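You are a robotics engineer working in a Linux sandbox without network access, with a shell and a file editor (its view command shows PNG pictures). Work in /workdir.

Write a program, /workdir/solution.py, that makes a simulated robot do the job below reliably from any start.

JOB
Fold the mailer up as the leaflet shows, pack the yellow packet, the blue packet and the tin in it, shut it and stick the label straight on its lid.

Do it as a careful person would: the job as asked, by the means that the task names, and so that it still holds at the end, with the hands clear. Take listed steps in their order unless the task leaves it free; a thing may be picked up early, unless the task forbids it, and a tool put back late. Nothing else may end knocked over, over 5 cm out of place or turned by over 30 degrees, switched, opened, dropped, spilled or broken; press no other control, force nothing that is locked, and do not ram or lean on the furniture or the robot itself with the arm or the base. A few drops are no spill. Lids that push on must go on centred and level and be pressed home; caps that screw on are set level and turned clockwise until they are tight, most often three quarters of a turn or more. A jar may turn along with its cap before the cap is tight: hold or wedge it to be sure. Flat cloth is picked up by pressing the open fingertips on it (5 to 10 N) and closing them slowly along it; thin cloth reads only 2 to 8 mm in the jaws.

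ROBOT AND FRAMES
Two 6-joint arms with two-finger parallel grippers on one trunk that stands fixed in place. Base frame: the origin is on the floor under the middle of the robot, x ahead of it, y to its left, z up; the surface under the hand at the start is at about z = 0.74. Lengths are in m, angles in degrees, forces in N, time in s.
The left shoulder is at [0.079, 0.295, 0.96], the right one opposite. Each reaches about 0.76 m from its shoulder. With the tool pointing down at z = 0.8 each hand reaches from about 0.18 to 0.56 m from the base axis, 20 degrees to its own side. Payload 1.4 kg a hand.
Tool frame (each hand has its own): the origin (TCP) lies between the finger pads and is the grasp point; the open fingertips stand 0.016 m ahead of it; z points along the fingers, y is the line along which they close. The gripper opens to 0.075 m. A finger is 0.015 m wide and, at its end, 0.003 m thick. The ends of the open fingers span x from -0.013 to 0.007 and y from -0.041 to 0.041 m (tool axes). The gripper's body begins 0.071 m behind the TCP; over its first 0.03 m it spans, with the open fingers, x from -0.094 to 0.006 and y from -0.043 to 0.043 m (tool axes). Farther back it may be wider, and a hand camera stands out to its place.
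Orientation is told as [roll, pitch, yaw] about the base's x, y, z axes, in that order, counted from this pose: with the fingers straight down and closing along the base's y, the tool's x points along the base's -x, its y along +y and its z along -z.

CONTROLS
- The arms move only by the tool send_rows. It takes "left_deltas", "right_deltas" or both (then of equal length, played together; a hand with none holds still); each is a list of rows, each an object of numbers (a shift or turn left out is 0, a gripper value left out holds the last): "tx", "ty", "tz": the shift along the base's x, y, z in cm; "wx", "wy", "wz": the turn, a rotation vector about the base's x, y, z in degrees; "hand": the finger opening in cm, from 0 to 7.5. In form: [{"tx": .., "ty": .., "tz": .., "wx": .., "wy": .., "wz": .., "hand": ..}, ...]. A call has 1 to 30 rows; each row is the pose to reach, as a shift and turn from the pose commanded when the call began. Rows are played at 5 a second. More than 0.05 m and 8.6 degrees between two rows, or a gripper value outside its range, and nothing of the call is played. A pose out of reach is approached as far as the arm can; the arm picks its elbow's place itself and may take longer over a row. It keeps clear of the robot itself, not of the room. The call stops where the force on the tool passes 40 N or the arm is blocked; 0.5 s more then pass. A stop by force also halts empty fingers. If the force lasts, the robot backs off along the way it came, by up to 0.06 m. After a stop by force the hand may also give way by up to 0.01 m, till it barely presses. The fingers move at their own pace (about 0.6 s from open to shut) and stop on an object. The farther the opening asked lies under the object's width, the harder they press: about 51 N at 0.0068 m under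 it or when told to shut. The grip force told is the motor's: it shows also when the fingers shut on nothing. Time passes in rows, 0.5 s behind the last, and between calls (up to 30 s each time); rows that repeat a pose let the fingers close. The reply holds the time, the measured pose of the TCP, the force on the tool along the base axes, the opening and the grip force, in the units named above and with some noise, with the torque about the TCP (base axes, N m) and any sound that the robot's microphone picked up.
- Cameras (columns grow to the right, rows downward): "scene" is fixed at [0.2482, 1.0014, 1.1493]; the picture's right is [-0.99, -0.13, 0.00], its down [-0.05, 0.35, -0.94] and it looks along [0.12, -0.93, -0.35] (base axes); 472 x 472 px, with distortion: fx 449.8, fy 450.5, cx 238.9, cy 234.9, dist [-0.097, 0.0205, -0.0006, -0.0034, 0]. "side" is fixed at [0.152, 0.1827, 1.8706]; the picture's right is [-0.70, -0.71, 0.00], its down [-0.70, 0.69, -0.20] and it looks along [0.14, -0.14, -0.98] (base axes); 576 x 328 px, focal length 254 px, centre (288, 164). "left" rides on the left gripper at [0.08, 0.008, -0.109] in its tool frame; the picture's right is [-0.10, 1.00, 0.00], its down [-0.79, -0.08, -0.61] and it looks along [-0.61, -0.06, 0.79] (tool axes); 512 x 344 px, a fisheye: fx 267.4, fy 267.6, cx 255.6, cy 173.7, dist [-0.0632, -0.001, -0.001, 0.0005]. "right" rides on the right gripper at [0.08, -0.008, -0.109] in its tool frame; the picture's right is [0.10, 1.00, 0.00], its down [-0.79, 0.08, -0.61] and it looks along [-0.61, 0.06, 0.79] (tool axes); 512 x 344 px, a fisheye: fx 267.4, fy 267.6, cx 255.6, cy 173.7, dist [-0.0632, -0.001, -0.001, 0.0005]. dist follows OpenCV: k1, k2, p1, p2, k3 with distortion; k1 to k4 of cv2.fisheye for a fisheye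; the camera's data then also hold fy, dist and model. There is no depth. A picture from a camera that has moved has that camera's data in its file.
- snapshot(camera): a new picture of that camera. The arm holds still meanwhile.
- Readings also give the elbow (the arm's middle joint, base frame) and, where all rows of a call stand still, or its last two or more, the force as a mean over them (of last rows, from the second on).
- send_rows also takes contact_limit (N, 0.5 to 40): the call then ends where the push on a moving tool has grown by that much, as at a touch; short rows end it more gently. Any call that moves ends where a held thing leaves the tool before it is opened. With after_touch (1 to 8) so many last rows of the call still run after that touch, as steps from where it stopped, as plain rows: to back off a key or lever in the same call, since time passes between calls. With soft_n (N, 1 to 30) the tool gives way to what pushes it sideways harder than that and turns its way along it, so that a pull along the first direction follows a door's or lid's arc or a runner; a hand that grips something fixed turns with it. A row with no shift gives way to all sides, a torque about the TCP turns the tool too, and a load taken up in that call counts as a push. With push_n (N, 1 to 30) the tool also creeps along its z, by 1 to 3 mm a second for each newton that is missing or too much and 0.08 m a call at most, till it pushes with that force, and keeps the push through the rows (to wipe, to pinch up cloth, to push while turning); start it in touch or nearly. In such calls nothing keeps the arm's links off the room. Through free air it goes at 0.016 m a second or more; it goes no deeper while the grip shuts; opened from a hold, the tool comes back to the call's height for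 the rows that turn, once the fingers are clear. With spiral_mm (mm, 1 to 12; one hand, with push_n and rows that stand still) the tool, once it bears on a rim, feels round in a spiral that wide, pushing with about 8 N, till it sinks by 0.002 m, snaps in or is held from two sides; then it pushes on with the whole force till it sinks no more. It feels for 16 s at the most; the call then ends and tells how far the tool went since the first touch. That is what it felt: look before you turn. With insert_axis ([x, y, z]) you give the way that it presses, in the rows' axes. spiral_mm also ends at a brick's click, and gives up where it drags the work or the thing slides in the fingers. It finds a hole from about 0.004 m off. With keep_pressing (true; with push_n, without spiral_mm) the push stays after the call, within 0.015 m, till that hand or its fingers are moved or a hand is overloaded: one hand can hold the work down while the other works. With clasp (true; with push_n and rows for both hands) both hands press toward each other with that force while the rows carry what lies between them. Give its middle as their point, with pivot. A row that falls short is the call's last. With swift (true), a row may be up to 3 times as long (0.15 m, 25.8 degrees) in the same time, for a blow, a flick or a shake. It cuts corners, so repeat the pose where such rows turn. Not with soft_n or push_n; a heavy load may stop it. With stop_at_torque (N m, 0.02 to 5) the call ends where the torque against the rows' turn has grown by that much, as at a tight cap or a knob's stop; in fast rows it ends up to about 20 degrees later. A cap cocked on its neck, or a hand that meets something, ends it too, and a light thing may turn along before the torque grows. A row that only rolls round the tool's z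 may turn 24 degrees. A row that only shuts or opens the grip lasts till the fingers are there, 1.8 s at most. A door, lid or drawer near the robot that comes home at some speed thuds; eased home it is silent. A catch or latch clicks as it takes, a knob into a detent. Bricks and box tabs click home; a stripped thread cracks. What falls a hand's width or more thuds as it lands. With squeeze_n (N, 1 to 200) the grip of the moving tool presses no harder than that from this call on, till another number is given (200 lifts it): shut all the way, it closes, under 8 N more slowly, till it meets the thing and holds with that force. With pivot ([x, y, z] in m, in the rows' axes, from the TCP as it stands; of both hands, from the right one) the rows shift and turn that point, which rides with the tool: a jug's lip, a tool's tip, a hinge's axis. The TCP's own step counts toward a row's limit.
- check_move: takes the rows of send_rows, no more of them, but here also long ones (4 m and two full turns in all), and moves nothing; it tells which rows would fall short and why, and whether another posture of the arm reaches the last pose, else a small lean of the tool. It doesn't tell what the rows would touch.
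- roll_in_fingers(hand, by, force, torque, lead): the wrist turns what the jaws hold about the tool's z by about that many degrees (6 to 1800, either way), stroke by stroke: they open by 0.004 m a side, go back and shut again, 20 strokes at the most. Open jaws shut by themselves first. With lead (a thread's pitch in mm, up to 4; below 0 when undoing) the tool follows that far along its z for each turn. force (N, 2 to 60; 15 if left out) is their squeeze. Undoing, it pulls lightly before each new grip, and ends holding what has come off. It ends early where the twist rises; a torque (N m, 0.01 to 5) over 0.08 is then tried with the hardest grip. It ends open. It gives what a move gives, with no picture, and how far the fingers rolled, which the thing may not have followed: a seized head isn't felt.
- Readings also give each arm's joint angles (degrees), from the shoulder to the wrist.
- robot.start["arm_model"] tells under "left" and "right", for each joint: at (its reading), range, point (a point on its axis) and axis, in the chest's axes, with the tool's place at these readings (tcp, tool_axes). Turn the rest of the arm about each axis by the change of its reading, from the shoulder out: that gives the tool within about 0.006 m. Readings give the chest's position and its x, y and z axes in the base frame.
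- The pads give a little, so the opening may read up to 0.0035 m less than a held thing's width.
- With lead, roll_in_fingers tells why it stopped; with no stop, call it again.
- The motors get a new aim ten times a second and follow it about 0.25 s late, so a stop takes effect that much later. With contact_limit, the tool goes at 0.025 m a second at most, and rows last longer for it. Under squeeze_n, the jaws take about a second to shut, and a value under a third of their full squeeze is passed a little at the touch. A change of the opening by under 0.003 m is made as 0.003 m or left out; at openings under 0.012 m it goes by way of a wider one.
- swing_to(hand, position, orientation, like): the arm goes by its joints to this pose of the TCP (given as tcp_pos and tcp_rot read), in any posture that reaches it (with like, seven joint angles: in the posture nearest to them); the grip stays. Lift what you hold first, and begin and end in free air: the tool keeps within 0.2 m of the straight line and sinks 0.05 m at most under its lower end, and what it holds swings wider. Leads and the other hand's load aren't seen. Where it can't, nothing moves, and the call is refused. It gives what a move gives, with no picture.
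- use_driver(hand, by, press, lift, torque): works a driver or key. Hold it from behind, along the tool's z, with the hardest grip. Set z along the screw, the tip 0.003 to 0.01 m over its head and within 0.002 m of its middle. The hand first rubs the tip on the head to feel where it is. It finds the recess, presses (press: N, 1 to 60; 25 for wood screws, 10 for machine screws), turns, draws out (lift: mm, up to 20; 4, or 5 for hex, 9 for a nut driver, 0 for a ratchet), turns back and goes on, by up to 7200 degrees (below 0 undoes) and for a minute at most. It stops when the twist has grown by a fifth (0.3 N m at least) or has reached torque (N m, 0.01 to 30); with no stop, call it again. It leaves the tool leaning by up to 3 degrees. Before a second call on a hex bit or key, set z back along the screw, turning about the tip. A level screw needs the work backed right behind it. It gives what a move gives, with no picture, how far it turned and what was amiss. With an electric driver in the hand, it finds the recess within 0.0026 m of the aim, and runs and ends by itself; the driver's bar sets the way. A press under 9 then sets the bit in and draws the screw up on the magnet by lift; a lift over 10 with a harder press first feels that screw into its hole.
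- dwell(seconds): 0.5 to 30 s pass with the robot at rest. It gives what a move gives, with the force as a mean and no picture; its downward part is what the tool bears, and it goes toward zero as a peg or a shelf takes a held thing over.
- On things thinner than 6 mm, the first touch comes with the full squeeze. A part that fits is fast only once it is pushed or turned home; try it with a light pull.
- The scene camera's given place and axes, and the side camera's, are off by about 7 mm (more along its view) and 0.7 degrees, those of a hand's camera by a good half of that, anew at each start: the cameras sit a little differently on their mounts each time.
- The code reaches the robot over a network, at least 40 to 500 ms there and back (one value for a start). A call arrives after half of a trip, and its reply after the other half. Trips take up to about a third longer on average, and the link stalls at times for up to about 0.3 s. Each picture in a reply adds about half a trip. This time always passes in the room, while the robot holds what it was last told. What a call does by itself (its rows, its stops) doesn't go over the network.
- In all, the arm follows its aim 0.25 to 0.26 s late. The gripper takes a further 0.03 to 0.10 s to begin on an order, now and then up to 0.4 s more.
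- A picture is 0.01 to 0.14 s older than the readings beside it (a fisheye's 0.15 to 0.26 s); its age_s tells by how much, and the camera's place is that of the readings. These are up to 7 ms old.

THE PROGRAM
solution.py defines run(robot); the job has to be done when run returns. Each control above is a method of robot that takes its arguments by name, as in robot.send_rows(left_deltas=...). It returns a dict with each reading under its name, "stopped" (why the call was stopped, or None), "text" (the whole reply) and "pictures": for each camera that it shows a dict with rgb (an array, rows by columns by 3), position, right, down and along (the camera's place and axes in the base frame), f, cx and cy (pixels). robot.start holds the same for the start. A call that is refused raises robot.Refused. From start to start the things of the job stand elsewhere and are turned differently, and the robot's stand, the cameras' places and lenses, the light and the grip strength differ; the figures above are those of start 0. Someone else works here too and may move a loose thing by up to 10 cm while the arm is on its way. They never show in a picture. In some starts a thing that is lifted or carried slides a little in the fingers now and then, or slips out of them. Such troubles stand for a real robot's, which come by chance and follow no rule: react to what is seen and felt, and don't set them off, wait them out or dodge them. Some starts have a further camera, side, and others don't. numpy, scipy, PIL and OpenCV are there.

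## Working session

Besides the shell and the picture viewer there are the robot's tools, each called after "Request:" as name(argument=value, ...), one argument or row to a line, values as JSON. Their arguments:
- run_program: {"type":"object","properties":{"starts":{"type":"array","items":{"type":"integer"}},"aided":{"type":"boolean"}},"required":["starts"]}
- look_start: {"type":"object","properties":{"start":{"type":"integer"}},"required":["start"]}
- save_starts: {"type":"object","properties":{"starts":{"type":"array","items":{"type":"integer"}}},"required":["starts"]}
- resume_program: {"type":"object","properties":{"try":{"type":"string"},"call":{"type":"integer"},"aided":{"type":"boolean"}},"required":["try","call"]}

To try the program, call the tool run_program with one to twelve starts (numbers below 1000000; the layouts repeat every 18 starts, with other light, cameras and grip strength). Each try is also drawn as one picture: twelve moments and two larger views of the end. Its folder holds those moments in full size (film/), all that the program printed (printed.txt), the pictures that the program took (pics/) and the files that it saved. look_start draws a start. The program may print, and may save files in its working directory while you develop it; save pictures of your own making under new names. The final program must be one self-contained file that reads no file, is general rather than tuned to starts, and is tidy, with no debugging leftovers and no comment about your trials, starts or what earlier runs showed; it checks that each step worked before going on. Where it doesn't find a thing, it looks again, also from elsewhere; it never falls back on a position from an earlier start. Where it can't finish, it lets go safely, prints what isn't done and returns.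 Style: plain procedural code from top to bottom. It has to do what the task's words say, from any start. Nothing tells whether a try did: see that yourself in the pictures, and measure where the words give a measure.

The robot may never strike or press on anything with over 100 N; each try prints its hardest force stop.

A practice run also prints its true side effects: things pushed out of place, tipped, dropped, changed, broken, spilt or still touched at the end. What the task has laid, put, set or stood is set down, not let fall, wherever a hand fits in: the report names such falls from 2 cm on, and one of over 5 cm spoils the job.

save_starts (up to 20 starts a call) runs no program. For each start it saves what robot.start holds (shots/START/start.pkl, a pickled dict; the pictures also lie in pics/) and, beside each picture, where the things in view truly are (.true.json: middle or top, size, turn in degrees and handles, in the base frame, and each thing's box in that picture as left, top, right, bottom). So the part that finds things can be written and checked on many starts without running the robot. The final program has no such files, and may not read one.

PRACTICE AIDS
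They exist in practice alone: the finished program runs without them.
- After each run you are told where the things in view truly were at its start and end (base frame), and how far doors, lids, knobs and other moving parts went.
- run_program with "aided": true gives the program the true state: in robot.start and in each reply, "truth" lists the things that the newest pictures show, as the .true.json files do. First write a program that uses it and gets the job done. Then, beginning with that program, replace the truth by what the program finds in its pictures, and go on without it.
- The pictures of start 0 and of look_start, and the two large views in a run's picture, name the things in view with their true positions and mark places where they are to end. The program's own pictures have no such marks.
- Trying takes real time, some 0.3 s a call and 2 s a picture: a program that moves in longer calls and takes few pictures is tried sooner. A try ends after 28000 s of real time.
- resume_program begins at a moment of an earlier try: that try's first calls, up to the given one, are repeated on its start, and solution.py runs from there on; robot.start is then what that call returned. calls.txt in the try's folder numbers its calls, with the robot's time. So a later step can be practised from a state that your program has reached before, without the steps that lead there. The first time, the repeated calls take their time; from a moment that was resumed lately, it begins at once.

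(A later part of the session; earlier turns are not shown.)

```bash
cd /workdir
for s in 112 113 114 115 116 118 119 120 121; do echo "$s: $(grep -E 'stroke|CK (cal|clear|turned)' runs/063_start$s/log.txt | cut -c1-62 | sed 's/#DBG stroke//' | tr '\n' ' ')"; done; grep -v '^!!' runs/063_start112/log.txt | sed -n '/CK back/,/CK rears/p' | cut -c1-180
```

```text
112: CK cal 41 CK clear 99  [  0.35   -0.089 -80.043] [  0.378   0.057 -18.623  [  0.383   0.062 -21.254] [0.397 0.055 5.   ] {'le CK turned 131 
113: CK cal 43 CK clear 93  [ 0.396 -0.006  5.527] [0.386 0.055 5.   ] {'left' CK turned 108 
114: CK cal 42 CK clear 93  [  0.407  -0.067 -79.754] [  0.418   0.061 -29.899  [  0.423   0.064 -32.521] [0.444 0.055 5.   ] {'le CK turned 124 
115: CK cal 41 CK clear 94  [   0.324    0.091 -122.684] [ 0.367  0.056 -9.733  [  0.357   0.119 -50.   ] [0.379 0.055 5.   ] {'le CK turned 129 
116: CK cal 41 CK clear 94  [  0.433   0.006 -67.638] [  0.418   0.061 -28.898  [  0.424   0.065 -31.85 ] [0.444 0.055 5.   ] {'le  [ 0.45   0.059 -6.715] [0.444 0.055 5.   ] {'left' CK turned 136 
118: CK cal 41 CK clear 90  [  0.327   0.049 -88.258] [ 0.367  0.056 -9.725] {  [  0.366   0.058 -13.702] [0.379 0.055 5.   ] {'le CK turned 119 
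119: CK cal 44 CK clear 115  [ 0.54  -0.011 61.147] [ 0.478  0.075 56.468] {'le  [ 0.483  0.072 58.239] [ 0.462  0.061 29.2  ] {'le  [ 0.468  0.06  31.743] [0.444 0.055 5.   ] {'left' CK turned 158 
120: CK cal 40 CK clear 78  [ 0.479  0.09  94.287] [ 0.39   0.058 19.881] {'le  [ 0.395  0.055 22.722] [0.379 0.055 5.   ] {'left' CK turned 107 
121: CK cal 42 CK clear 95  [  0.483   0.039 -43.443] [0.444 0.055 5.   ] {'le CK turned 111 
CK back 192
#DBG stop left None ["row 5 (row 5: the arm would meet the robot's body; short by 0.022 m and 0.0 degrees)"]
LOC 9 t386 share 0.87 doubt 1.6 moved -4,-4,-1 err -1.6,-5.5,-0.5 t0 front 83(2)/nan back 81(2)/81
grasp l t394 -35,-56,34 e 0,0,0 F -0,0,-0 w0.0 bw=101 fw=84 lfe=-4 |402 -69 741 11 t0
carried l t399 -41,-62,30 e -5,-6,-4 F 0,-1,0 w0.0 bw=81 |402 -69 741 11 t0
CK held 202
LOC 10 t399 share 0.23 doubt 2.9 moved 47,16,3 err 72.6,173.3,-90.2 t0 front 80(8)/nan back 100(2)/81
   SUBST ['pose', 'back'] OFF []
#DBG limit right [ -2.  48.  53.  91.  74. -47.]
#DBG limit right [  1.  53.  48.  94.  73. -48.]
#DBG limit right [  3.  57.  43.  96.  72. -50.]
#DBG limit right [  5.  62.  38.  99.  71. -52.]
#DBG limit right [  7.  67.  33. 102.  70. -54.]
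#DBG limit right [ 10.  72.  29. 104.  70. -56.]
#DBG limit right [ 12.  76.  24. 107.  69. -58.]
#DBG limit right [ 14.  81.  19. 109.  68. -60.]
#DBG limit right [ 16.  86.  14. 112.  67. -62.]
#DBG stop right None ['row 11 (row 11: joint 4 at its end (1 is at the shoulder); short by 0.01 m and 2.0 degrees)']
#DBG limit right [ -0.  49.  53.  90.  74. -46.]
#DBG limit right [  1.  53.  47.  93.  73. -46.]
#DBG limit right [  3.  59.  39.  96.  73. -47.]
#DBG limit right [  4.  68.  24. 103.  72. -48.]
#DBG limit right [  6.  75.  14. 108.  71. -49.]
#DBG limit right [  7.  77.  14. 108.  71. -50.]
#DBG limit right [  9.  79.  14. 108.  70. -51.]
#DBG limit right [ 10.  80.  14. 108.  70. -53.]
#DBG limit right [ 11.  82.  14. 108.  69. -54.]
#DBG limit right [ 12.  84.  14. 108.  68. -55.]
#DBG limit right [ 13.  85.  14. 108.  68. -57.]
#DBG limit right [ 15.  86.  14. 108.  67. -58.]
#DBG limit right [ 16.  88.  14. 108.  67. -60.]
#DBG limit right [ 17.  89.  14. 108.  67. -62.]
#DBG limit right [ 17.  89.  14. 108.  67. -61.]
#DBG limit right [ 17.  89.  14. 108.  67. -61.]
#DBG stop right None ['row 1 (row 1: joint 4 at its end (1 is at the shoulder); short by 0.01 m and 2.0 degrees)']
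#DBG limit right [ -0.  49.  54.  90.  73. -46.]
#DBG limit right [  1.  52.  51.  91.  73. -47.]
#DBG limit right [  2.  55.  47.  93.  72. -47.]
#DBG limit right [  3.  58.  42.  95.  72. -48.]
#DBG limit right [  4.  62.  36.  98.  71. -49.]
#DBG limit right [  5.  68.  27. 103.  71. -49.]
#DBG limit right [  6.  76.  14. 109.  71. -50.]
#DBG limit right [  7.  77.  14. 109.  70. -51.]
#DBG limit right [  8.  78.  14. 109.  70. -51.]
#DBG limit right [  9.  79.  14. 109.  69. -52.]
#DBG limit right [ 10.  80.  14. 109.  69. -53.]
#DBG limit right [ 11.  81.  14. 109.  69. -54.]
#DBG limit right [ 12.  82.  14. 109.  68. -55.]
#DBG limit right [ 13.  83.  14. 109.  68. -56.]
#DBG limit right [ 14.  84.  14. 109.  68. -57.]
#DBG limit right [ 15.  85.  14. 109.  67. -58.]
#DBG limit right [ 15.  86.  14. 110.  67. -59.]
#DBG limit right [ 16.  87.  14. 110.  67. -60.]
#DBG limit right [ 17.  88.  14. 110.  66. -61.]
#DBG limit right [ 18.  89.  14. 110.  66. -62.]
#DBG limit right [ 19.  89.  14. 110.  66. -63.]
#DBG limit right [ 19.  90.  14. 112.  66. -65.]
#DBG limit right [ 20.  90.  14. 114.  65. -66.]
#DBG limit right [ 21.  90.  14. 115.  65. -68.]
#DBG limit right [ 22.  91.  14. 117.  65. -69.]
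#DBG limit right [ 23.  91.  14. 118.  65. -71.]
#DBG limit right [ 23.  92.  14. 120.  66. -73.]
#DBG limit right [ 24.  92.  14. 121.  66. -74.]
#DBG limit right [ 25.  92.  14. 123.  67. -76.]
#DBG limit right [ 25.  93.  14. 125.  68. -78.]
#DBG limit right [ 26.  93.  14. 126.  70. -80.]
#DBG limit right [ 26.  94.  14. 127.  71. -82.]
#DBG limit right [ 26.  94.  14. 129.  72. -83.]
#DBG stop right None ['row 2 (row 2: joint 4 at its end (1 is at the shoulder); short by 0.011 m and 2.0 degrees)']
ear r t405 9,-215,153 e 0,0,0 F -1,0,0 w0.0 fw=84 bw=81 rfe=-4 lfe=-4 |402 -69 741 11 t0
#DBG limit right [  1.  51.  53.  91.  73. -47.]
#DBG limit right [  3.  54.  48.  94.  72. -49.]
#DBG limit right [  4.  58.  43.  97.  72. -50.]
#DBG limit right [  5.  62.  37. 101.  72. -51.]
#DBG limit right [  7.  68.  28. 106.  71. -53.]
#DBG limit right [  8.  76.  14. 114.  71. -54.]
#DBG limit right [  9.  78.  14. 115.  70. -56.]
#DBG limit right [ 10.  79.  14. 115.  70. -57.]
#DBG limit right [ 12.  80.  14. 116.  70. -59.]
#DBG limit right [ 13.  81.  14. 117.  70. -60.]
#DBG limit right [ 14.  83.  14. 118.  69. -62.]
#DBG limit right [ 15.  84.  14. 119.  69. -64.]
#DBG limit right [ 17.  85.  14. 119.  69. -66.]
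#DBG limit right [ 18.  86.  14. 120.  69. -67.]
#DBG limit right [ 19.  87.  14. 121.  69. -69.]
#DBG limit right [ 20.  88.  14. 122.  69. -71.]
#DBG limit right [ 21.  89.  14. 123.  69. -73.]
#DBG limit right [ 22.  90.  14. 124.  69. -75.]
#DBG limit right [ 23.  91.  14. 125.  69. -77.]
#DBG limit right [ 25.  92.  14. 125.  69. -78.]
#DBG limit right [ 26.  93.  14. 126.  70. -80.]
#DBG limit right [ 25.  93.  14. 125.  68. -78.]
#DBG limit right [ 25.  92.  14. 123.  67. -76.]
#DBG limit right [ 24.  92.  14. 121.  66. -74.]
#DBG limit right [ 23.  92.  14. 120.  66. -73.]
#DBG stop right None ['row 1 (row 1: joint 4 at its end (1 is at the shoulder); short by 0.007 m and 2.0 degrees)']
#DBG limit right [  4.  61.  37.  99.  71. -49.]
#DBG limit right [  7.  76.  14. 111.  70. -51.]
#DBG limit right [ 10.  79.  14. 112.  69. -54.]
#DBG limit right [ 13.  81.  14. 114.  68. -58.]
#DBG limit right [ 15.  84.  14. 115.  67. -61.]
#DBG limit right [ 18.  86.  14. 117.  67. -65.]
#DBG limit right [ 20.  88.  14. 119.  66. -69.]
#DBG limit right [ 22.  90.  14. 121.  66. -74.]
#DBG stop right None ['row 1 (row 1: joint 4 at its end (1 is at the shoulder); short by 0.032 m and 6.0 degrees)']
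ears r t406 13,-206,144 e 0,0,0 F -1,-0,0 w0.0 fw=84 rfe=-4 bw=81 lfe=-4 |402 -69 741 11 t0
#DBG limit left [ 73.  31.  71.  77. 116. 126.]
#DBG limit left [ 74.  37.  59.  86. 115. 135.]
#DBG stop left None ['row 19 (row 19: joint 6 at its end (1 is at the shoulder); short by 0.02 m and 7.0 degrees)']
LOC 11 t413 share 0.77 doubt 1.5 moved -0,-5,-0 err -0.1,-5.4,-0.4 t0 front 84(1)/84 back 81(1)/nan right front ear 93(15)/-4
   SUBST ['right front ear'] OFF []
lid l t431 -64,78,154 e -2,-3,-4 F -0,-0,0 w2.6 lid=5 bw=83 lfe=-4 fw=84 |400 -60 741 10 t0
upright l t434 -67,57,152 e -5,3,-6 F -1,2,7 w2.6 bw=93 lfe=-4 fw=84 |400 -60 741 10 t0
LOC 12 t434 share 0.86 doubt 1.5 moved -2,12,-0 err -1.5,-2.4,0.6 t0 back 92(2)/93 lid 1(2)/-0
#DBG lean -8.185808759321894
LOC 13 t436 share 0.87 doubt 1.4 moved 0,1,0 err -1.3,-1.9,0.7 t0 
#DBG lean -3.900328326419789
#DBG limit right [  3.  52.  53.  91.  72. -49.]
#DBG limit right [  4.  54.  51.  94.  72. -51.]
#DBG limit right [  6.  56.  49.  96.  71. -53.]
#DBG limit right [  7.  58.  47.  98.  71. -55.]
#DBG limit right [  9.  60.  45. 101.  71. -57.]
#DBG limit right [ 10.  62.  43. 103.  70. -59.]
#DBG limit right [ 12.  64.  41. 105.  70. -61.]
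#DBG limit right [ 13.  66.  39. 108.  70. -63.]
#DBG limit right [ 15.  68.  37. 110.  69. -64.]
#DBG limit right [ 17.  71.  34. 113.  69. -66.]
#DBG limit right [ 20.  75.  30. 118.  68. -70.]
#DBG limit right [ 23.  79.  26. 122.  68. -74.]
#DBG limit right [ 26.  83.  22. 127.  67. -78.]
#DBG limit right [ 29.  87.  18. 132.  66. -82.]
#DBG limit right [ 32.  92.  14. 137.  65. -86.]
#DBG stop right None ['row 1 (row 1: joint 4 at its end (1 is at the shoulder); short by 0.006 m and 2.0 degrees)']
#DBG limit right [  5.  56.  47.  94.  71. -49.]
#DBG limit right [  7.  64.  34. 101.  71. -50.]
#DBG limit right [  9.  76.  14. 113.  70. -51.]
#DBG limit right [ 11.  77.  14. 114.  69. -53.]
#DBG limit right [ 13.  79.  14. 115.  68. -55.]
#DBG limit right [ 15.  81.  14. 116.  67. -57.]
#DBG limit right [ 17.  82.  14. 117.  66. -59.]
#DBG limit right [ 19.  84.  14. 119.  66. -61.]
#DBG limit right [ 20.  85.  14. 120.  65. -63.]
#DBG limit right [ 22.  87.  14. 122.  65. -66.]
#DBG limit right [ 24.  88.  14. 123.  64. -68.]
#DBG limit right [ 25.  89.  14. 125.  64. -71.]
#DBG limit right [ 27.  90.  14. 127.  64. -74.]
#DBG limit right [ 28.  92.  14. 128.  64. -77.]
#DBG limit right [ 30.  93.  14. 130.  64. -79.]
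#DBG limit right [ 31.  94.  14. 132.  64. -82.]
#DBG limit right [ 33.  95.  14. 134.  65. -85.]
#DBG limit right [ 33.  95.  14. 134.  64. -85.]
#DBG limit right [ 33.  95.  14. 133.  64. -85.]
#DBG stop right None ['row 1 (row 1: joint 4 at its end (1 is at the shoulder); short by 0.017 m and 4.0 degrees)']
#DBG limit right [  4.  53.  52.  91.  71. -48.]
#DBG limit right [  5.  57.  46.  94.  70. -49.]
#DBG limit right [  6.  61.  40.  98.  70. -50.]
#DBG limit right [  8.  67.  30. 104.  69. -50.]
#DBG limit right [  9.  76.  14. 113.  68. -51.]
#DBG limit right [ 10.  77.  14. 113.  67. -52.]
#DBG limit right [ 11.  78.  14. 114.  67. -53.]
#DBG limit right [ 12.  79.  14. 114.  66. -54.]
#DBG limit right [ 13.  80.  14. 115.  65. -55.]
#DBG limit right [ 14.  81.  14. 116.  64. -56.]
#DBG limit right [ 15.  82.  14. 116.  64. -57.]
#DBG limit right [ 16.  83.  14. 117.  63. -58.]
#DBG limit right [ 17.  84.  14. 118.  62. -59.]
#DBG limit right [ 18.  85.  14. 119.  62. -61.]
#DBG limit right [ 19.  86.  14. 119.  61. -62.]
#DBG limit right [ 20.  87.  14. 120.  60. -63.]
#DBG limit right [ 21.  88.  14. 121.  60. -65.]
#DBG limit right [ 22.  88.  14. 122.  59. -66.]
#DBG limit right [ 23.  89.  14. 123.  59. -68.]
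#DBG limit right [ 24.  90.  14. 124.  58. -69.]
#DBG limit right [ 25.  91.  14. 125.  58. -71.]
#DBG limit right [ 26.  92.  14. 126.  58. -73.]
#DBG limit right [ 27.  92.  14. 128.  57. -75.]
#DBG limit right [ 28.  93.  14. 129.  57. -76.]
#DBG limit right [ 28.  94.  14. 130.  57. -78.]
#DBG limit right [ 29.  94.  14. 131.  57. -80.]
#DBG limit right [ 28.  94.  14. 130.  54. -78.]
#DBG limit right [ 26.  94.  14. 128.  51. -75.]
#DBG limit right [ 25.  94.  14. 126.  48. -72.]
#DBG limit right [ 23.  94.  14. 124.  45. -69.]
#DBG limit right [ 22.  94.  14. 122.  42. -65.]
#DBG limit right [ 21.  93.  14. 119.  39. -61.]
#DBG limit right [ 20.  92.  14. 117.  39. -64.]
#DBG limit right [ 20.  91.  14. 115.  40. -68.]
#DBG limit right [ 20.  90.  14. 114.  40. -72.]
#DBG limit right [ 21.  90.  14. 112.  40. -75.]
#DBG limit right [ 21.  89.  14. 110.  41. -79.]
#DBG limit right [ 21.  88.  14. 108.  41. -82.]
#DBG limit right [ 21.  87.  14. 107.  40. -87.]
#DBG limit right [ 21.  87.  14. 105.  39. -91.]
#DBG limit right [ 21.  86.  14. 104.  38. -95.]
#DBG limit right [ 21.  83.  21.  98.  37. -99.]
#DBG stop right None ['row 1 (row 1: joint 4 at its end (1 is at the shoulder); short by 0.007 m and 2.0 degrees)']
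ear r t439 13,-195,135 e 0,0,0 F -2,-0,-0 w0.0 bw=91 lfe=-4 fw=84 |400 -60 742 10 t0
#DBG limit right [ 17.  70.  38.  90.  45. -81.]
#DBG limit right [ 18.  74.  33.  93.  44. -83.]
#DBG limit right [ 18.  79.  24.  98.  42. -86.]
#DBG limit right [ 19.  85.  14. 103.  41. -89.]
#DBG limit right [ 20.  86.  14. 103.  39. -92.]
#DBG limit right [ 21.  86.  14. 104.  38. -95.]
#DBG limit right [ 21.  87.  14. 105.  39. -91.]
#DBG limit right [ 21.  87.  14. 107.  40. -87.]
#DBG limit right [ 21.  88.  14. 108.  41. -82.]
#DBG limit right [ 21.  89.  14. 110.  41. -79.]
#DBG limit right [ 21.  90.  14. 112.  40. -75.]
#DBG limit right [ 20.  90.  14. 114.  40. -72.]
#DBG stop right None ['row 16 (row 16: joint 4 at its end (1 is at the shoulder); short by 0.011 m and 3.0 degrees)']
#DBG limit right [ 18.  84.  14. 104.  44. -78.]
#DBG limit right [ 18.  86.  14. 108.  43. -76.]
#DBG limit right [ 19.  88.  14. 112.  42. -74.]
#DBG limit right [ 19.  89.  14. 116.  41. -73.]
#DBG stop right None ['row 1 (row 1: joint 4 at its end (1 is at the shoulder); short by 0.01 m and 6.0 degrees)']
ears r t443 57,-24,64 e 0,0,0 F -2,1,-0 w0.0 rfe=-4 fw=84 bw=91 |400 -60 742 10 t0
LOC 14 t443 share 0.72 doubt 1.2 moved -1,-1,-0 err -1.8,-2.9,0.4 t0 right back ear 91(5)/-1
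   SUBST ['right back ear'] OFF []
CK rears 236
```

```bash
cd /workdir; cat > tools/lg <<'E'
#!/bin/bash
# lg run start from to [pattern]
grep -vE '^!! (truth|row|right hand out|left hand out)|#DBG limit' runs/$1_start$2/log.txt | sed -n "/$3/,/${4:-ZZZ}/p" | grep -E "${5:-.}" | sed 's/; the commanded pose is now the measured one//; s/#DBG //' | cut -c1-${W:-165} | head -${N:-45}
E
chmod +x tools/lg; for s in 114 116 121; do echo == $s; tools/lg 063 $s 'CK held' 'Trace' 'LOC|SUBST|ear|lean|tilted|under|raised|roll (12|90|176)|levered|hooked|home|stop|heard|upright' ; done
```

```text
== 114
LOC 10 t416 share 0.94 doubt 1.7 moved 5,-0,0 err 9.2,-2.2,0.2 t0 front 89(2)/89 back 75(1)/76
   SUBST ['pose'] OFF []
ear r t430 58,-38,34 e 0,-3,-1 F 1,0,0 w0.0 rfe=162 fw=89 bw=75 |416 163 742 -81 t0
ears r t433 172,-22,43 e 1,-1,-2 F -1,1,-1 w0.0 fw=89 rfe=92 bw=75 |416 163 742 -81 t0
LOC 11 t438 share 0.86 doubt 0.9 moved 0,4,1 err 5.7,0.9,-0.4 t0 front 85(0)/85 back 76(1)/75 right front ear 92(15)/92
upright l t456 -60,59,158 e 2,5,0 F 0,1,6 w2.4 rfe=92 |433 163 741 -81 t0
LOC 12 t456 share 0.82 doubt 1.1 moved 2,15,0 err 4.7,-0.9,0.1 t0 back 92(1)/nan lid 2(1)/-0
lean -8.827942449009221
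LOC 13 t458 share 0.84 doubt 1.1 moved -1,1,0 err 3.9,-0.1,0.2 t0 
lean -4.319658135332098
ear r t473 57,36,51 e -0,1,2 F 1,-1,0 w0.0 rbe=163 rfe=92 bw=90 fw=84 |432 164 742 -82 t0
ears r t477 171,19,60 e 0,-2,-2 F -1,1,-2 w0.0 rbe=94 rfe=91 |432 164 741 -82 t0
LOC 14 t477 share 0.85 doubt 1.1 moved 1,-1,-1 err 5.6,-0.3,0.5 t0 right back ear 95(15)/94
CK rears 229
tilted l t484 -61,50,163 e 3,2,5 F 3,-2,4 w2.4 bw=89 fw=84 |432 169 780 -82 t15
under r t488 206,-25,64 e 1,-1,-2 F 1,1,-1 w0.0 riw=8 rwt=8 row=24 rfe=91 rbe=94 bw=90 |431 165 742 -82 t0
LOC 15 t488 share 0.82 doubt 1.3 moved -5,-2,-0 err 1.4,-1.5,0.4 t0 right outer 26(1)/24
   SUBST [] OFF ['right top 0/8']
lean -3.028366602363157
raised r t492 80,-23,128 e -2,1,3 F 2,-3,0 w0.0 riw=7 rwt=9 rfe=91 row=90 rbe=94 fw=84 |431 165 741 -82 t0
roll 12 r t495 96,-20,110 e -7,-1,4 F -0,2,2 w75.0 riw=12 rwt=14 rfe=91 row=90 rbe=94 fw=84 |431 165 741 -82 t0
roll 90 r t499 67,-25,68 e 0,-3,-4 F 3,-4,0 w75.0 rwt=84 riw=12 rfe=91 row=90 rbe=94 fw=84 |431 165 741 -82 t0
!! stopped in row 2 (right hand): the held thing left the tool
stop left stopped in row 2 (right hand): the held thing left the tool []
stop right stopped in row 2 (right hand): the held thing left the tool []
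roll 176 r t506 85,-24,39 e -3,-0,2 F -0,1,0 w14.8 rfe=91 riw=97 row=90 rwt=74 rbe=90 fw=85 |431 166 742 -82 t0
levered r t509 88,10,39 e -5,-7,15 F 5,-6,6 w15.6 rfe=90 riw=109 row=90 rwt=71 rbe=90 lid=5 fw=85 |456 176 741 -81 t0
hooked r t512 73,-48,92 e -4,-9,10 F 3,-3,23 w16.0 rfe=90 riw=102 row=90 rwt=79 rbe=90 lid=5 fw=85 |456 176 741 -81 t0
!! stopped in row 3 (right hand): the force on the tool passed its limit at 40 N (the readings are from after the stop)
stop left stopped in row 3 (right hand): the force on the tool passed its limit at 40 N (the readings are from after the stop) []
stop right stopped in row 3 (right hand): the force on the tool passed its limit at 40 N (the readings are from after the stop) []
home r t513 74,-41,80 e 0,0,0 F -4,3,2 w26.0 rfe=90 riw=102 row=90 rwt=78 rbe=90 lid=3 fw=81 bw=91 |456 173 743 -81 t1
== 116
LOC 12 t443 share 0.84 doubt 1.9 moved 9,-5,1 err 8.2,-4.4,0.9 t0 front 92(1)/89 back 74(1)/76
   SUBST ['pose'] OFF []
ear r t458 57,-36,34 e -0,-1,-1 F 1,0,1 w0.0 rfe=161 fw=89 bw=75 |405 173 742 -80 t0
ears r t461 173,-21,43 e 2,0,-1 F 0,2,-1 w0.0 fw=89 rfe=91 bw=75 |405 173 742 -80 t0
LOC 13 t467 share 0.76 doubt 1.0 moved -2,4,1 err 0.8,2.4,-0.2 t0 front 84(0)/84 back 76(1)/75 right front ear 93(15)/91
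upright l t485 -60,60,156 e 2,6,-2 F 0,3,6 w2.4 lid=-3 rfe=91 |429 176 741 -80 t0
LOC 14 t485 share 0.86 doubt 1.0 moved 0,22,0 err -0.0,-0.2,0.0 t0 back 96(1)/nan lid -3(2)/-3
lean -14.114613665203422
LOC 15 t489 share 0.84 doubt 1.0 moved -0,0,-0 err -0.0,0.2,-0.0 t0 
lean -6.241380024866302
LOC 16 t492 share 0.83 doubt 1.0 moved 0,0,-0 err 0.3,0.4,0.9 t0 
lean -2.7671772412469124
ear r t508 57,36,51 e -1,0,2 F 1,-2,0 w0.0 rbe=161 rfe=91 bw=90 fw=84 |428 176 742 -81 t0
ears r t511 171,22,61 e -1,0,-1 F -1,2,-3 w0.0 rbe=93 rfe=89 |428 176 742 -81 t0
LOC 17 t511 share 0.81 doubt 1.0 moved 1,-0,-0 err 1.8,1.3,0.6 t0 right back ear 91(15)/93
CK rears 245
tilted l t520 -61,52,161 e 3,0,3 F 3,-2,5 w2.4 bw=89 |429 180 779 -80 t14
under r t523 205,-25,63 e -0,-1,-3 F 1,0,-1 w0.0 riw=8 rwt=8 row=24 rfe=89 rbe=92 |427 176 742 -81 t0
LOC 18 t523 share 0.81 doubt 1.3 moved -2,-2,-0 err -0.2,0.8,0.5 t0 right outer 28(1)/24
   SUBST [] OFF ['right top 0/8']
lean -1.170557394321797
raised r t528 80,-24,128 e -2,-0,3 F 2,-3,1 w0.0 riw=6 rwt=8 rfe=90 row=90 rbe=92 fw=83 |427 176 741 -81 t0
roll 12 r t531 96,-20,110 e -6,-1,3 F 1,2,1 w74.7 riw=11 rwt=12 rfe=91 row=90 rbe=92 fw=83 |427 176 741 -81 t0
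roll 90 r t535 67,-24,69 e -0,-2,-3 F -1,1,0 w74.7 rwt=84 riw=13 rfe=90 row=90 rbe=92 fw=83 |427 176 741 -81 t0
!! stopped in row 2 (right hand): the held thing left the tool
stop left stopped in row 2 (right hand): the held thing left the tool []
stop right stopped in row 2 (right hand): the held thing left the tool []
roll 176 r t542 84,-23,39 e -4,1,2 F 4,-3,-0 w14.4 rfe=90 riw=99 row=89 rwt=74 rbe=90 fw=84 |427 176 742 -81 t0
!! stopped in row 1 (right hand): the held thing left the tool
stop left stopped in row 1 (right hand): the held thing left the tool []
stop right stopped in row 1 (right hand): the held thing left the tool []
levered r t548 89,9,36 e -4,-8,12 F 6,-6,6 w15.9 rfe=90 riw=110 row=90 rwt=70 rbe=90 lid=3 fw=84 |448 184 741 -79 t0
hooked r t551 74,-48,89 e -3,-9,8 F 5,-5,23 w16.5 rfe=90 riw=105 row=90 rwt=75 rbe=90 lid=3 fw=84 |448 184 741 -79 t0
!! stopped in row 2 (right hand): the force on the tool passed its limit at 40 N (the readings are from after the stop)
stop left stopped in row 2 (right hand): the force on the tool passed its limit at 40 N (the readings are from after the stop) []
stop right stopped in row 2 (right hand): the force on the tool passed its limit at 40 N (the readings are from after the stop) []
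home r t552 75,-45,78 e 0,0,0 F -5,4,-0 w26.4 row=90 rfe=90 riw=106 rbe=90 rwt=74 fw=81 bw=90 |445 179 744 -80 t1
== 121
LOC 8 t358 share 0.82 doubt 1.9 moved 5,-7,0 err 10.2,-3.5,0.5 t1 front 92(0)/89 back 73(1)/75
   SUBST ['pose'] OFF []
ear r t371 56,-38,35 e -1,-3,-0 F 1,0,0 w0.0 rfe=168 fw=89 bw=75 |405 171 743 -81 t1
ears r t374 172,-21,43 e 1,0,-2 F -1,-2,-0 w0.0 fw=89 rfe=95 bw=75 |405 171 743 -81 t1
LOC 9 t379 share 0.75 doubt 0.9 moved -0,4,1 err 2.3,1.9,0.5 t0 front 85(0)/84 back 75(1)/75 right front ear 98(9)/95
upright l t396 -62,60,159 e 0,6,1 F 1,3,7 w2.6 rfe=95 |425 172 741 -81 t0
LOC 10 t396 share 0.81 doubt 1.0 moved 1,18,0 err 1.1,-0.2,1.0 t0 back 95(1)/nan lid -2(2)/-2
lean -9.982513276816363
LOC 11 t398 share 0.78 doubt 1.0 moved -0,-1,-0 err 0.8,-0.7,0.6 t0 
lean -5.251097456026137
LOC 12 t400 share 0.85 doubt 1.0 moved -0,1,0 err 1.9,0.6,0.7 t0 
lean -2.3544607292355266
ear r t413 55,37,52 e -2,2,3 F 1,-1,0 w0.0 rbe=162 rfe=95 bw=90 fw=84 |424 173 742 -81 t0
ears r t417 173,20,60 e 2,-1,-2 F -1,0,-1 w0.0 rbe=92 rfe=93 |423 173 742 -81 t0
LOC 13 t417 share 0.82 doubt 1.0 moved 1,-1,-1 err 2.5,0.9,0.0 t0 right back ear 91(12)/92
CK rears 220
tilted l t424 -62,52,162 e 2,1,4 F 3,-1,5 w2.6 bw=89 |423 180 777 -81 t14
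under r t427 205,-26,64 e 0,-2,-2 F 1,1,-0 w0.0 riw=8 rwt=8 row=25 rfe=93 rbe=92 |422 175 742 -81 t0
LOC 14 t427 share 0.75 doubt 1.2 moved -2,-2,0 err 2.6,-0.4,0.2 t0 right outer 29(1)/25
   SUBST [] OFF ['right top 0/8']
lean -0.16998344469434556
raised r t430 79,-23,127 e -3,1,2 F 2,-3,0 w0.0 riw=6 rwt=7 rfe=93 row=90 rbe=92 fw=83 |422 175 741 -81 t0
roll 12 r t433 97,-20,109 e -6,-1,3 F 1,0,1 w75.1 riw=10 rwt=11 rfe=93 row=90 rbe=92 fw=83 |422 175 741 -81 t0
roll 90 r t436 67,-23,70 e 0,-1,-2 F 3,-3,1 w75.1 rwt=81 riw=12 rfe=93 row=90 rbe=92 fw=83 |422 175 741 -81 t0
roll 176 r t440 84,-23,40 e -5,1,3 F -4,4,0 w17.1 rfe=89 riw=85 row=89 rwt=83 rbe=89 fw=84 |422 175 741 -81 t0
levered r t444 82,8,39 e -11,-9,15 F 8,-7,6 w16.8 rfe=92 riw=102 row=90 rwt=71 rbe=93 lid=6 fw=84 |449 185 741 -82 t0
hooked r t446 70,-49,92 e -8,-10,10 F 4,-6,24 w15.7 rfe=91 riw=109 row=90 rwt=69 rbe=91 lid=6 fw=84 |449 185 741 -82 t0
!! stopped in row 2 (right hand): the force on the tool passed its limit at 40 N (the readings are from after the stop)
stop left stopped in row 2 (right hand): the force on the tool passed its limit at 40 N (the readings are from after the stop) []
stop right stopped in row 2 (right hand): the force on the tool passed its limit at 40 N (the readings are from after the stop) []
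home r t447 72,-42,79 e 0,0,0 F -1,1,0 w26.1 rfe=90 row=90 riw=103 rwt=66 rbe=90 lid=4 fw=80 bw=91 |449 180 743 -82 t1
```

```bash
cd /workdir; tools/lg 063 119 'CK rears' 'Trace' 'LOC|SUBST|ear|lean|tilted|under|raised|roll (12|90|176)|levered|hooked|home|stop|heard|upright|side'; echo; tools/lg 063 113 'CK turned' Trace; echo; tools/lg 063 111 work Trace
```

```text
CK rears 267
tilted l t563 -59,53,162 e 4,1,4 F 4,-2,4 w2.6 lid=3 bw=88 |421 168 778 -82 t14
under r t566 206,-27,64 e 1,-3,-2 F 1,1,-1 w0.0 riw=8 rwt=9 row=24 rfe=91 rbe=92 |420 164 742 -83 t0
LOC 18 t566 share 0.71 doubt 1.2 moved -2,-2,-0 err 0.7,-0.3,-0.0 t0 right outer 30(1)/24
   SUBST [] OFF ['right top 0/9']
lean 0.05476343997222699
raised r t571 80,-24,127 e -2,-0,2 F 2,-3,0 w0.0 riw=6 rwt=7 rfe=91 row=90 rbe=92 fw=84 |420 164 741 -83 t0
roll 12 r t573 96,-22,109 e -7,-3,3 F 0,2,2 w75.1 riw=11 rwt=13 rfe=91 row=90 rbe=92 fw=84 |420 164 741 -83 t0
roll 90 r t577 67,-26,69 e -1,-4,-3 F 3,-3,1 w75.1 rwt=83 riw=12 rfe=91 row=90 rbe=92 fw=84 |420 165 741 -83 t0
!! stopped in row 2 (right hand): the held thing left the tool
stop left stopped in row 2 (right hand): the held thing left the tool []
stop right stopped in row 2 (right hand): the held thing left the tool []
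roll 176 r t584 86,-24,40 e -2,-0,3 F -0,-1,1 w15.9 rfe=89 riw=96 row=89 rwt=75 rbe=89 lid=4 fw=85 |419 164 742 -83 t0
!! stopped in row 4 (right hand): the held thing left the tool
stop left stopped in row 4 (right hand): the held thing left the tool []
stop right stopped in row 4 (right hand): the held thing left the tool []
levered r t590 90,8,33 e -3,-9,9 F 5,-6,6 w16.3 rfe=90 riw=107 row=90 rwt=73 rbe=90 lid=4 fw=85 |436 169 741 -82 t0
!! heard: click, click
hooked r t593 77,-48,88 e -1,-9,7 F 5,-5,24 w16.6 rfe=90 riw=100 row=90 rwt=80 rbe=90 lid=4 fw=85 |436 169 741 -82 t0
home r t595 82,-44,72 e -5,-4,-12 F -3,2,20 w24.1 riw=99 row=90 rfe=91 rbe=90 rwt=80 lid=3 fw=86 bw=91 |436 169 741 -82 t0
side r t603 86,-12,47 e -2,2,-1 F -0,0,2 w8.9 rfe=90 rwt=80 riw=100 row=90 rbe=90 lid=3 fw=87 |435 169 741 -82 t0
LOC 19 t611 share 0.79 doubt 1.2 moved -3,15,1 err 0.1,-0.2,0.6 t0 lid 1(1)/1 right top 82(9)/80
   SUBST [] OFF ['right inner 90/100']
CK rside 299
LOC 20 t614 share 0.79 doubt 1.1 moved -5,0,-1 err 1.1,0.7,-0.3 t1 
   SUBST [] OFF ['right inner 90/100']
ear l t629 -61,36,48 e -3,1,-1 F -1,-1,0 w0.0 rfe=90 lbe=148 rwt=80 riw=100 row=90 rbe=90 bw=90 |416 115 743 -90 t1
ears l t632 -174,21,59 e -3,-0,-3 F 0,-0,-0 w0.0 rfe=90 rwt=80 riw=100 row=90 rbe=90 fw=87 lbe=85 |416 115 743 -90 t1
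LOC 21 t632 share 0.72 doubt 0.9 moved 2,2,-1 err -0.4,0.6,0.2 t1 left back ear 90(4)/85
   SUBST [] OFF ['right inner 90/100']
ear l t645 -65,-32,28 e -7,3,-7 F -2,1,0 w0.0 lfe=135 rfe=90 rwt=80 riw=100 row=90 lbe=85 rbe=90 fw=87 |423 104 742 -91 t1
ears l t648 -174,-24,43 e -3,-2,-2 F 2,-2,1 w0.0 rfe=90 rwt=80 riw=100 row=90 rbe=90 fw=87 lfe=76 |423 104 742 -91 t1
LOC 22 t648 share 0.87 doubt 0.9 moved 13,5,-0 err 1.6,-1.4,0.7 t1 left front ear 87(11)/76
   SUBST ['left front ear'] OFF ['right inner 90/100']
CK lears 320
tilted r t654 86,-31,45 e 5,3,-3 F -2,2,2 w8.9 rfe=90 rwt=80 riw=100 row=90 rbe=90 fw=87 bw=90 |418 101 768 -90 t17
under l t658 -206,-26,62 e -1,-2,-4 F -1,1,-1 w0.0 rfe=90 liw=8 rwt=80 riw=100 row=90 rbe=90 lwt=9 fw=87 low=24 |418 105 742 -90 t0
LOC 23 t658 share 0.80 doubt 1.0 moved -1,-5,0 err 2.0,-1.7,-0.0 t0 left outer 18(1)/24
   SUBST [] OFF ['left top 0/9', 'left inner 0/8', 'right inner 90/100']
raised l t662 -84,-26,122 e -1,-2,-3 F -1,1,-0 w0.0 rfe=90 liw=6 rwt=80 riw=100 row=90 lwt=7 rbe=90 fw=87 lfe=90 |418 105 741 -90 t0
roll 12 l t664 -100,-22,105 e 2,-3,-1 F -1,0,1 w75.1 rfe=90 rwt=80 riw=100 liw=11 row=90 lwt=12 rbe=90 lfe=90 low=90 |418 105 741 -90 t0
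roll 90 l t668 -71,-26,67 e -4,-4,-5 F -1,-1,2 w75.1 rfe=90 lwt=85 rwt=80 riw=100 liw=12 row=90 lfe=90 low=90 rbe=90 lbe=90 |418 105 741 -90 t0
roll 176 l t673 -84,-24,33 e 5,-0,-4 F 2,1,-3 w21.5 lfe=89 rfe=90 liw=68 low=89 rwt=80 lwt=95 riw=100 row=90 lbe=90 rbe=90 |418 105 742 -90 t0
levered l t682 -74,35,40 e 19,18,16 F -2,-3,6 w16.3 lfe=90 liw=97 low=90 lwt=74 lbe=90 fw=87 bw=90 rfe=90 |492 97 756 -86 t15
hooked l t685 -64,-29,90 e 13,10,8 F -2,-5,24 w16.3 lfe=90 liw=98 low=90 lwt=73 lbe=90 fw=87 bw=90 rfe=90 |493 97 756 -86 t15

CK turned 108
swung r t255 -25,-90,22 e 3,22,8 F 1,0,-1 w40.3  |386 50 742 4 t0
swung r t268 -23,-62,25 e 5,29,11 F 1,1,-1 w40.3  |386 50 742 4 t0
swung r t280 -26,-52,25 e 2,21,10 F 1,1,-1 w40.3  |386 50 742 4 t0
swung r t292 -25,-35,23 e 3,23,8 F 2,1,-0 w40.3  |386 50 742 4 t0
Traceback (most recent call last):

work [0.44 0.1 ] 0.3448365543215124
see yellow packet [ 0.406  0.371 60.255] err -7,-9,-0.1
picked l t131 -375,-22,3 e 1,-1,-2 F 0,0,0 w44.5  |441 -24 741 -92 t0
set l t139 -546,-43,5 e -0,-1,0 F 0,-1,4 w44.5  |441 -24 741 -92 t0
see yellow packet [ 0.386  0.538 74.932] err -7,-7,-0.4
see blue packet [  0.609   0.39  134.061] err 19,2,-0.3
see blue packet [  0.629   0.38  134.145] err -1,-5,-0.2
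see blue packet [  0.628   0.382 135.   ] err 1,-5,0.6
picked l t157 -385,200,3 e 1,-0,-4 F -0,1,1 w44.9  |441 -24 741 -92 t0
set l t167 -543,34,2 e 2,-5,-5 F 0,-1,2 w44.9  |441 -24 741 -92 t0
see tin [  0.669   0.264 150.068] err -19,9,-0.3
see yellow packet [ 0.39   0.541 74.745] err -12,-4,-0.6
see blue packet [ 0.465  0.538 74.476] err -9,-6,0.1
see tin [  0.684   0.248 149.931] err 2,2,-0.4
see tin [  0.686   0.246 150.642] err 5,2,0.3
!! stopped in row 2 (left hand): the force on the tool passed its limit at 40 N (the readings are from after the stop)
stop left stopped in row 2 (left hand): the force on the tool passed its limit at 40 N (the readings are from after the stop) []
stop right stopped in row 2 (left hand): the force on the tool passed its limit at 40 N (the readings are from after the stop) []
picked l t184 -250,268,25 e -0,10,18 F 0,-0,1 w41.7  |441 -24 741 -92 t0
see tin [  0.692   0.246 152.354] err 10,9,-0.0
see tin [  0.688   0.245 152.65 ] err 7,6,0.3
picked l t205 -246,267,22 e 2,8,15 F 0,1,-0 w0.0  |441 -24 741 -92 t0
see tin [  0.697   0.254 153.435] err 10,10,0.1
see yellow packet [ 0.385  0.529 74.745] err 1,-5,-0.6
see tin [  0.653   0.252 153.435] err 1,2,0.1
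see tin [  0.657   0.254 153.435] err 3,6,0.1
picked l t256 -256,238,21 e 2,9,14 F -0,-0,-0 w0.0  |441 -24 741 -92 t0
see tin [  0.668   0.254 154.722] err 13,10,0.4
see tin [  0.659   0.255 154.592] err 5,8,0.2
see tin [  0.659   0.254 154.885] err 6,7,0.5
picked l t279 -255,240,21 e 2,9,15 F -0,-1,0 w0.0  |441 -24 741 -92 t0
see tin [  0.67    0.259 154.486] err 13,10,0.1
see tin [  0.663   0.258 154.722] err 7,6,0.4
picked l t296 -260,243,21 e 1,8,14 F 0,1,-0 w0.0  |441 -24 741 -92 t0
see tin [  0.637   0.26  155.556] err -17,-1,1.2
see yellow packet [ 0.385  0.53  74.745] err 1,-6,-0.6
Traceback (most recent call last):
```

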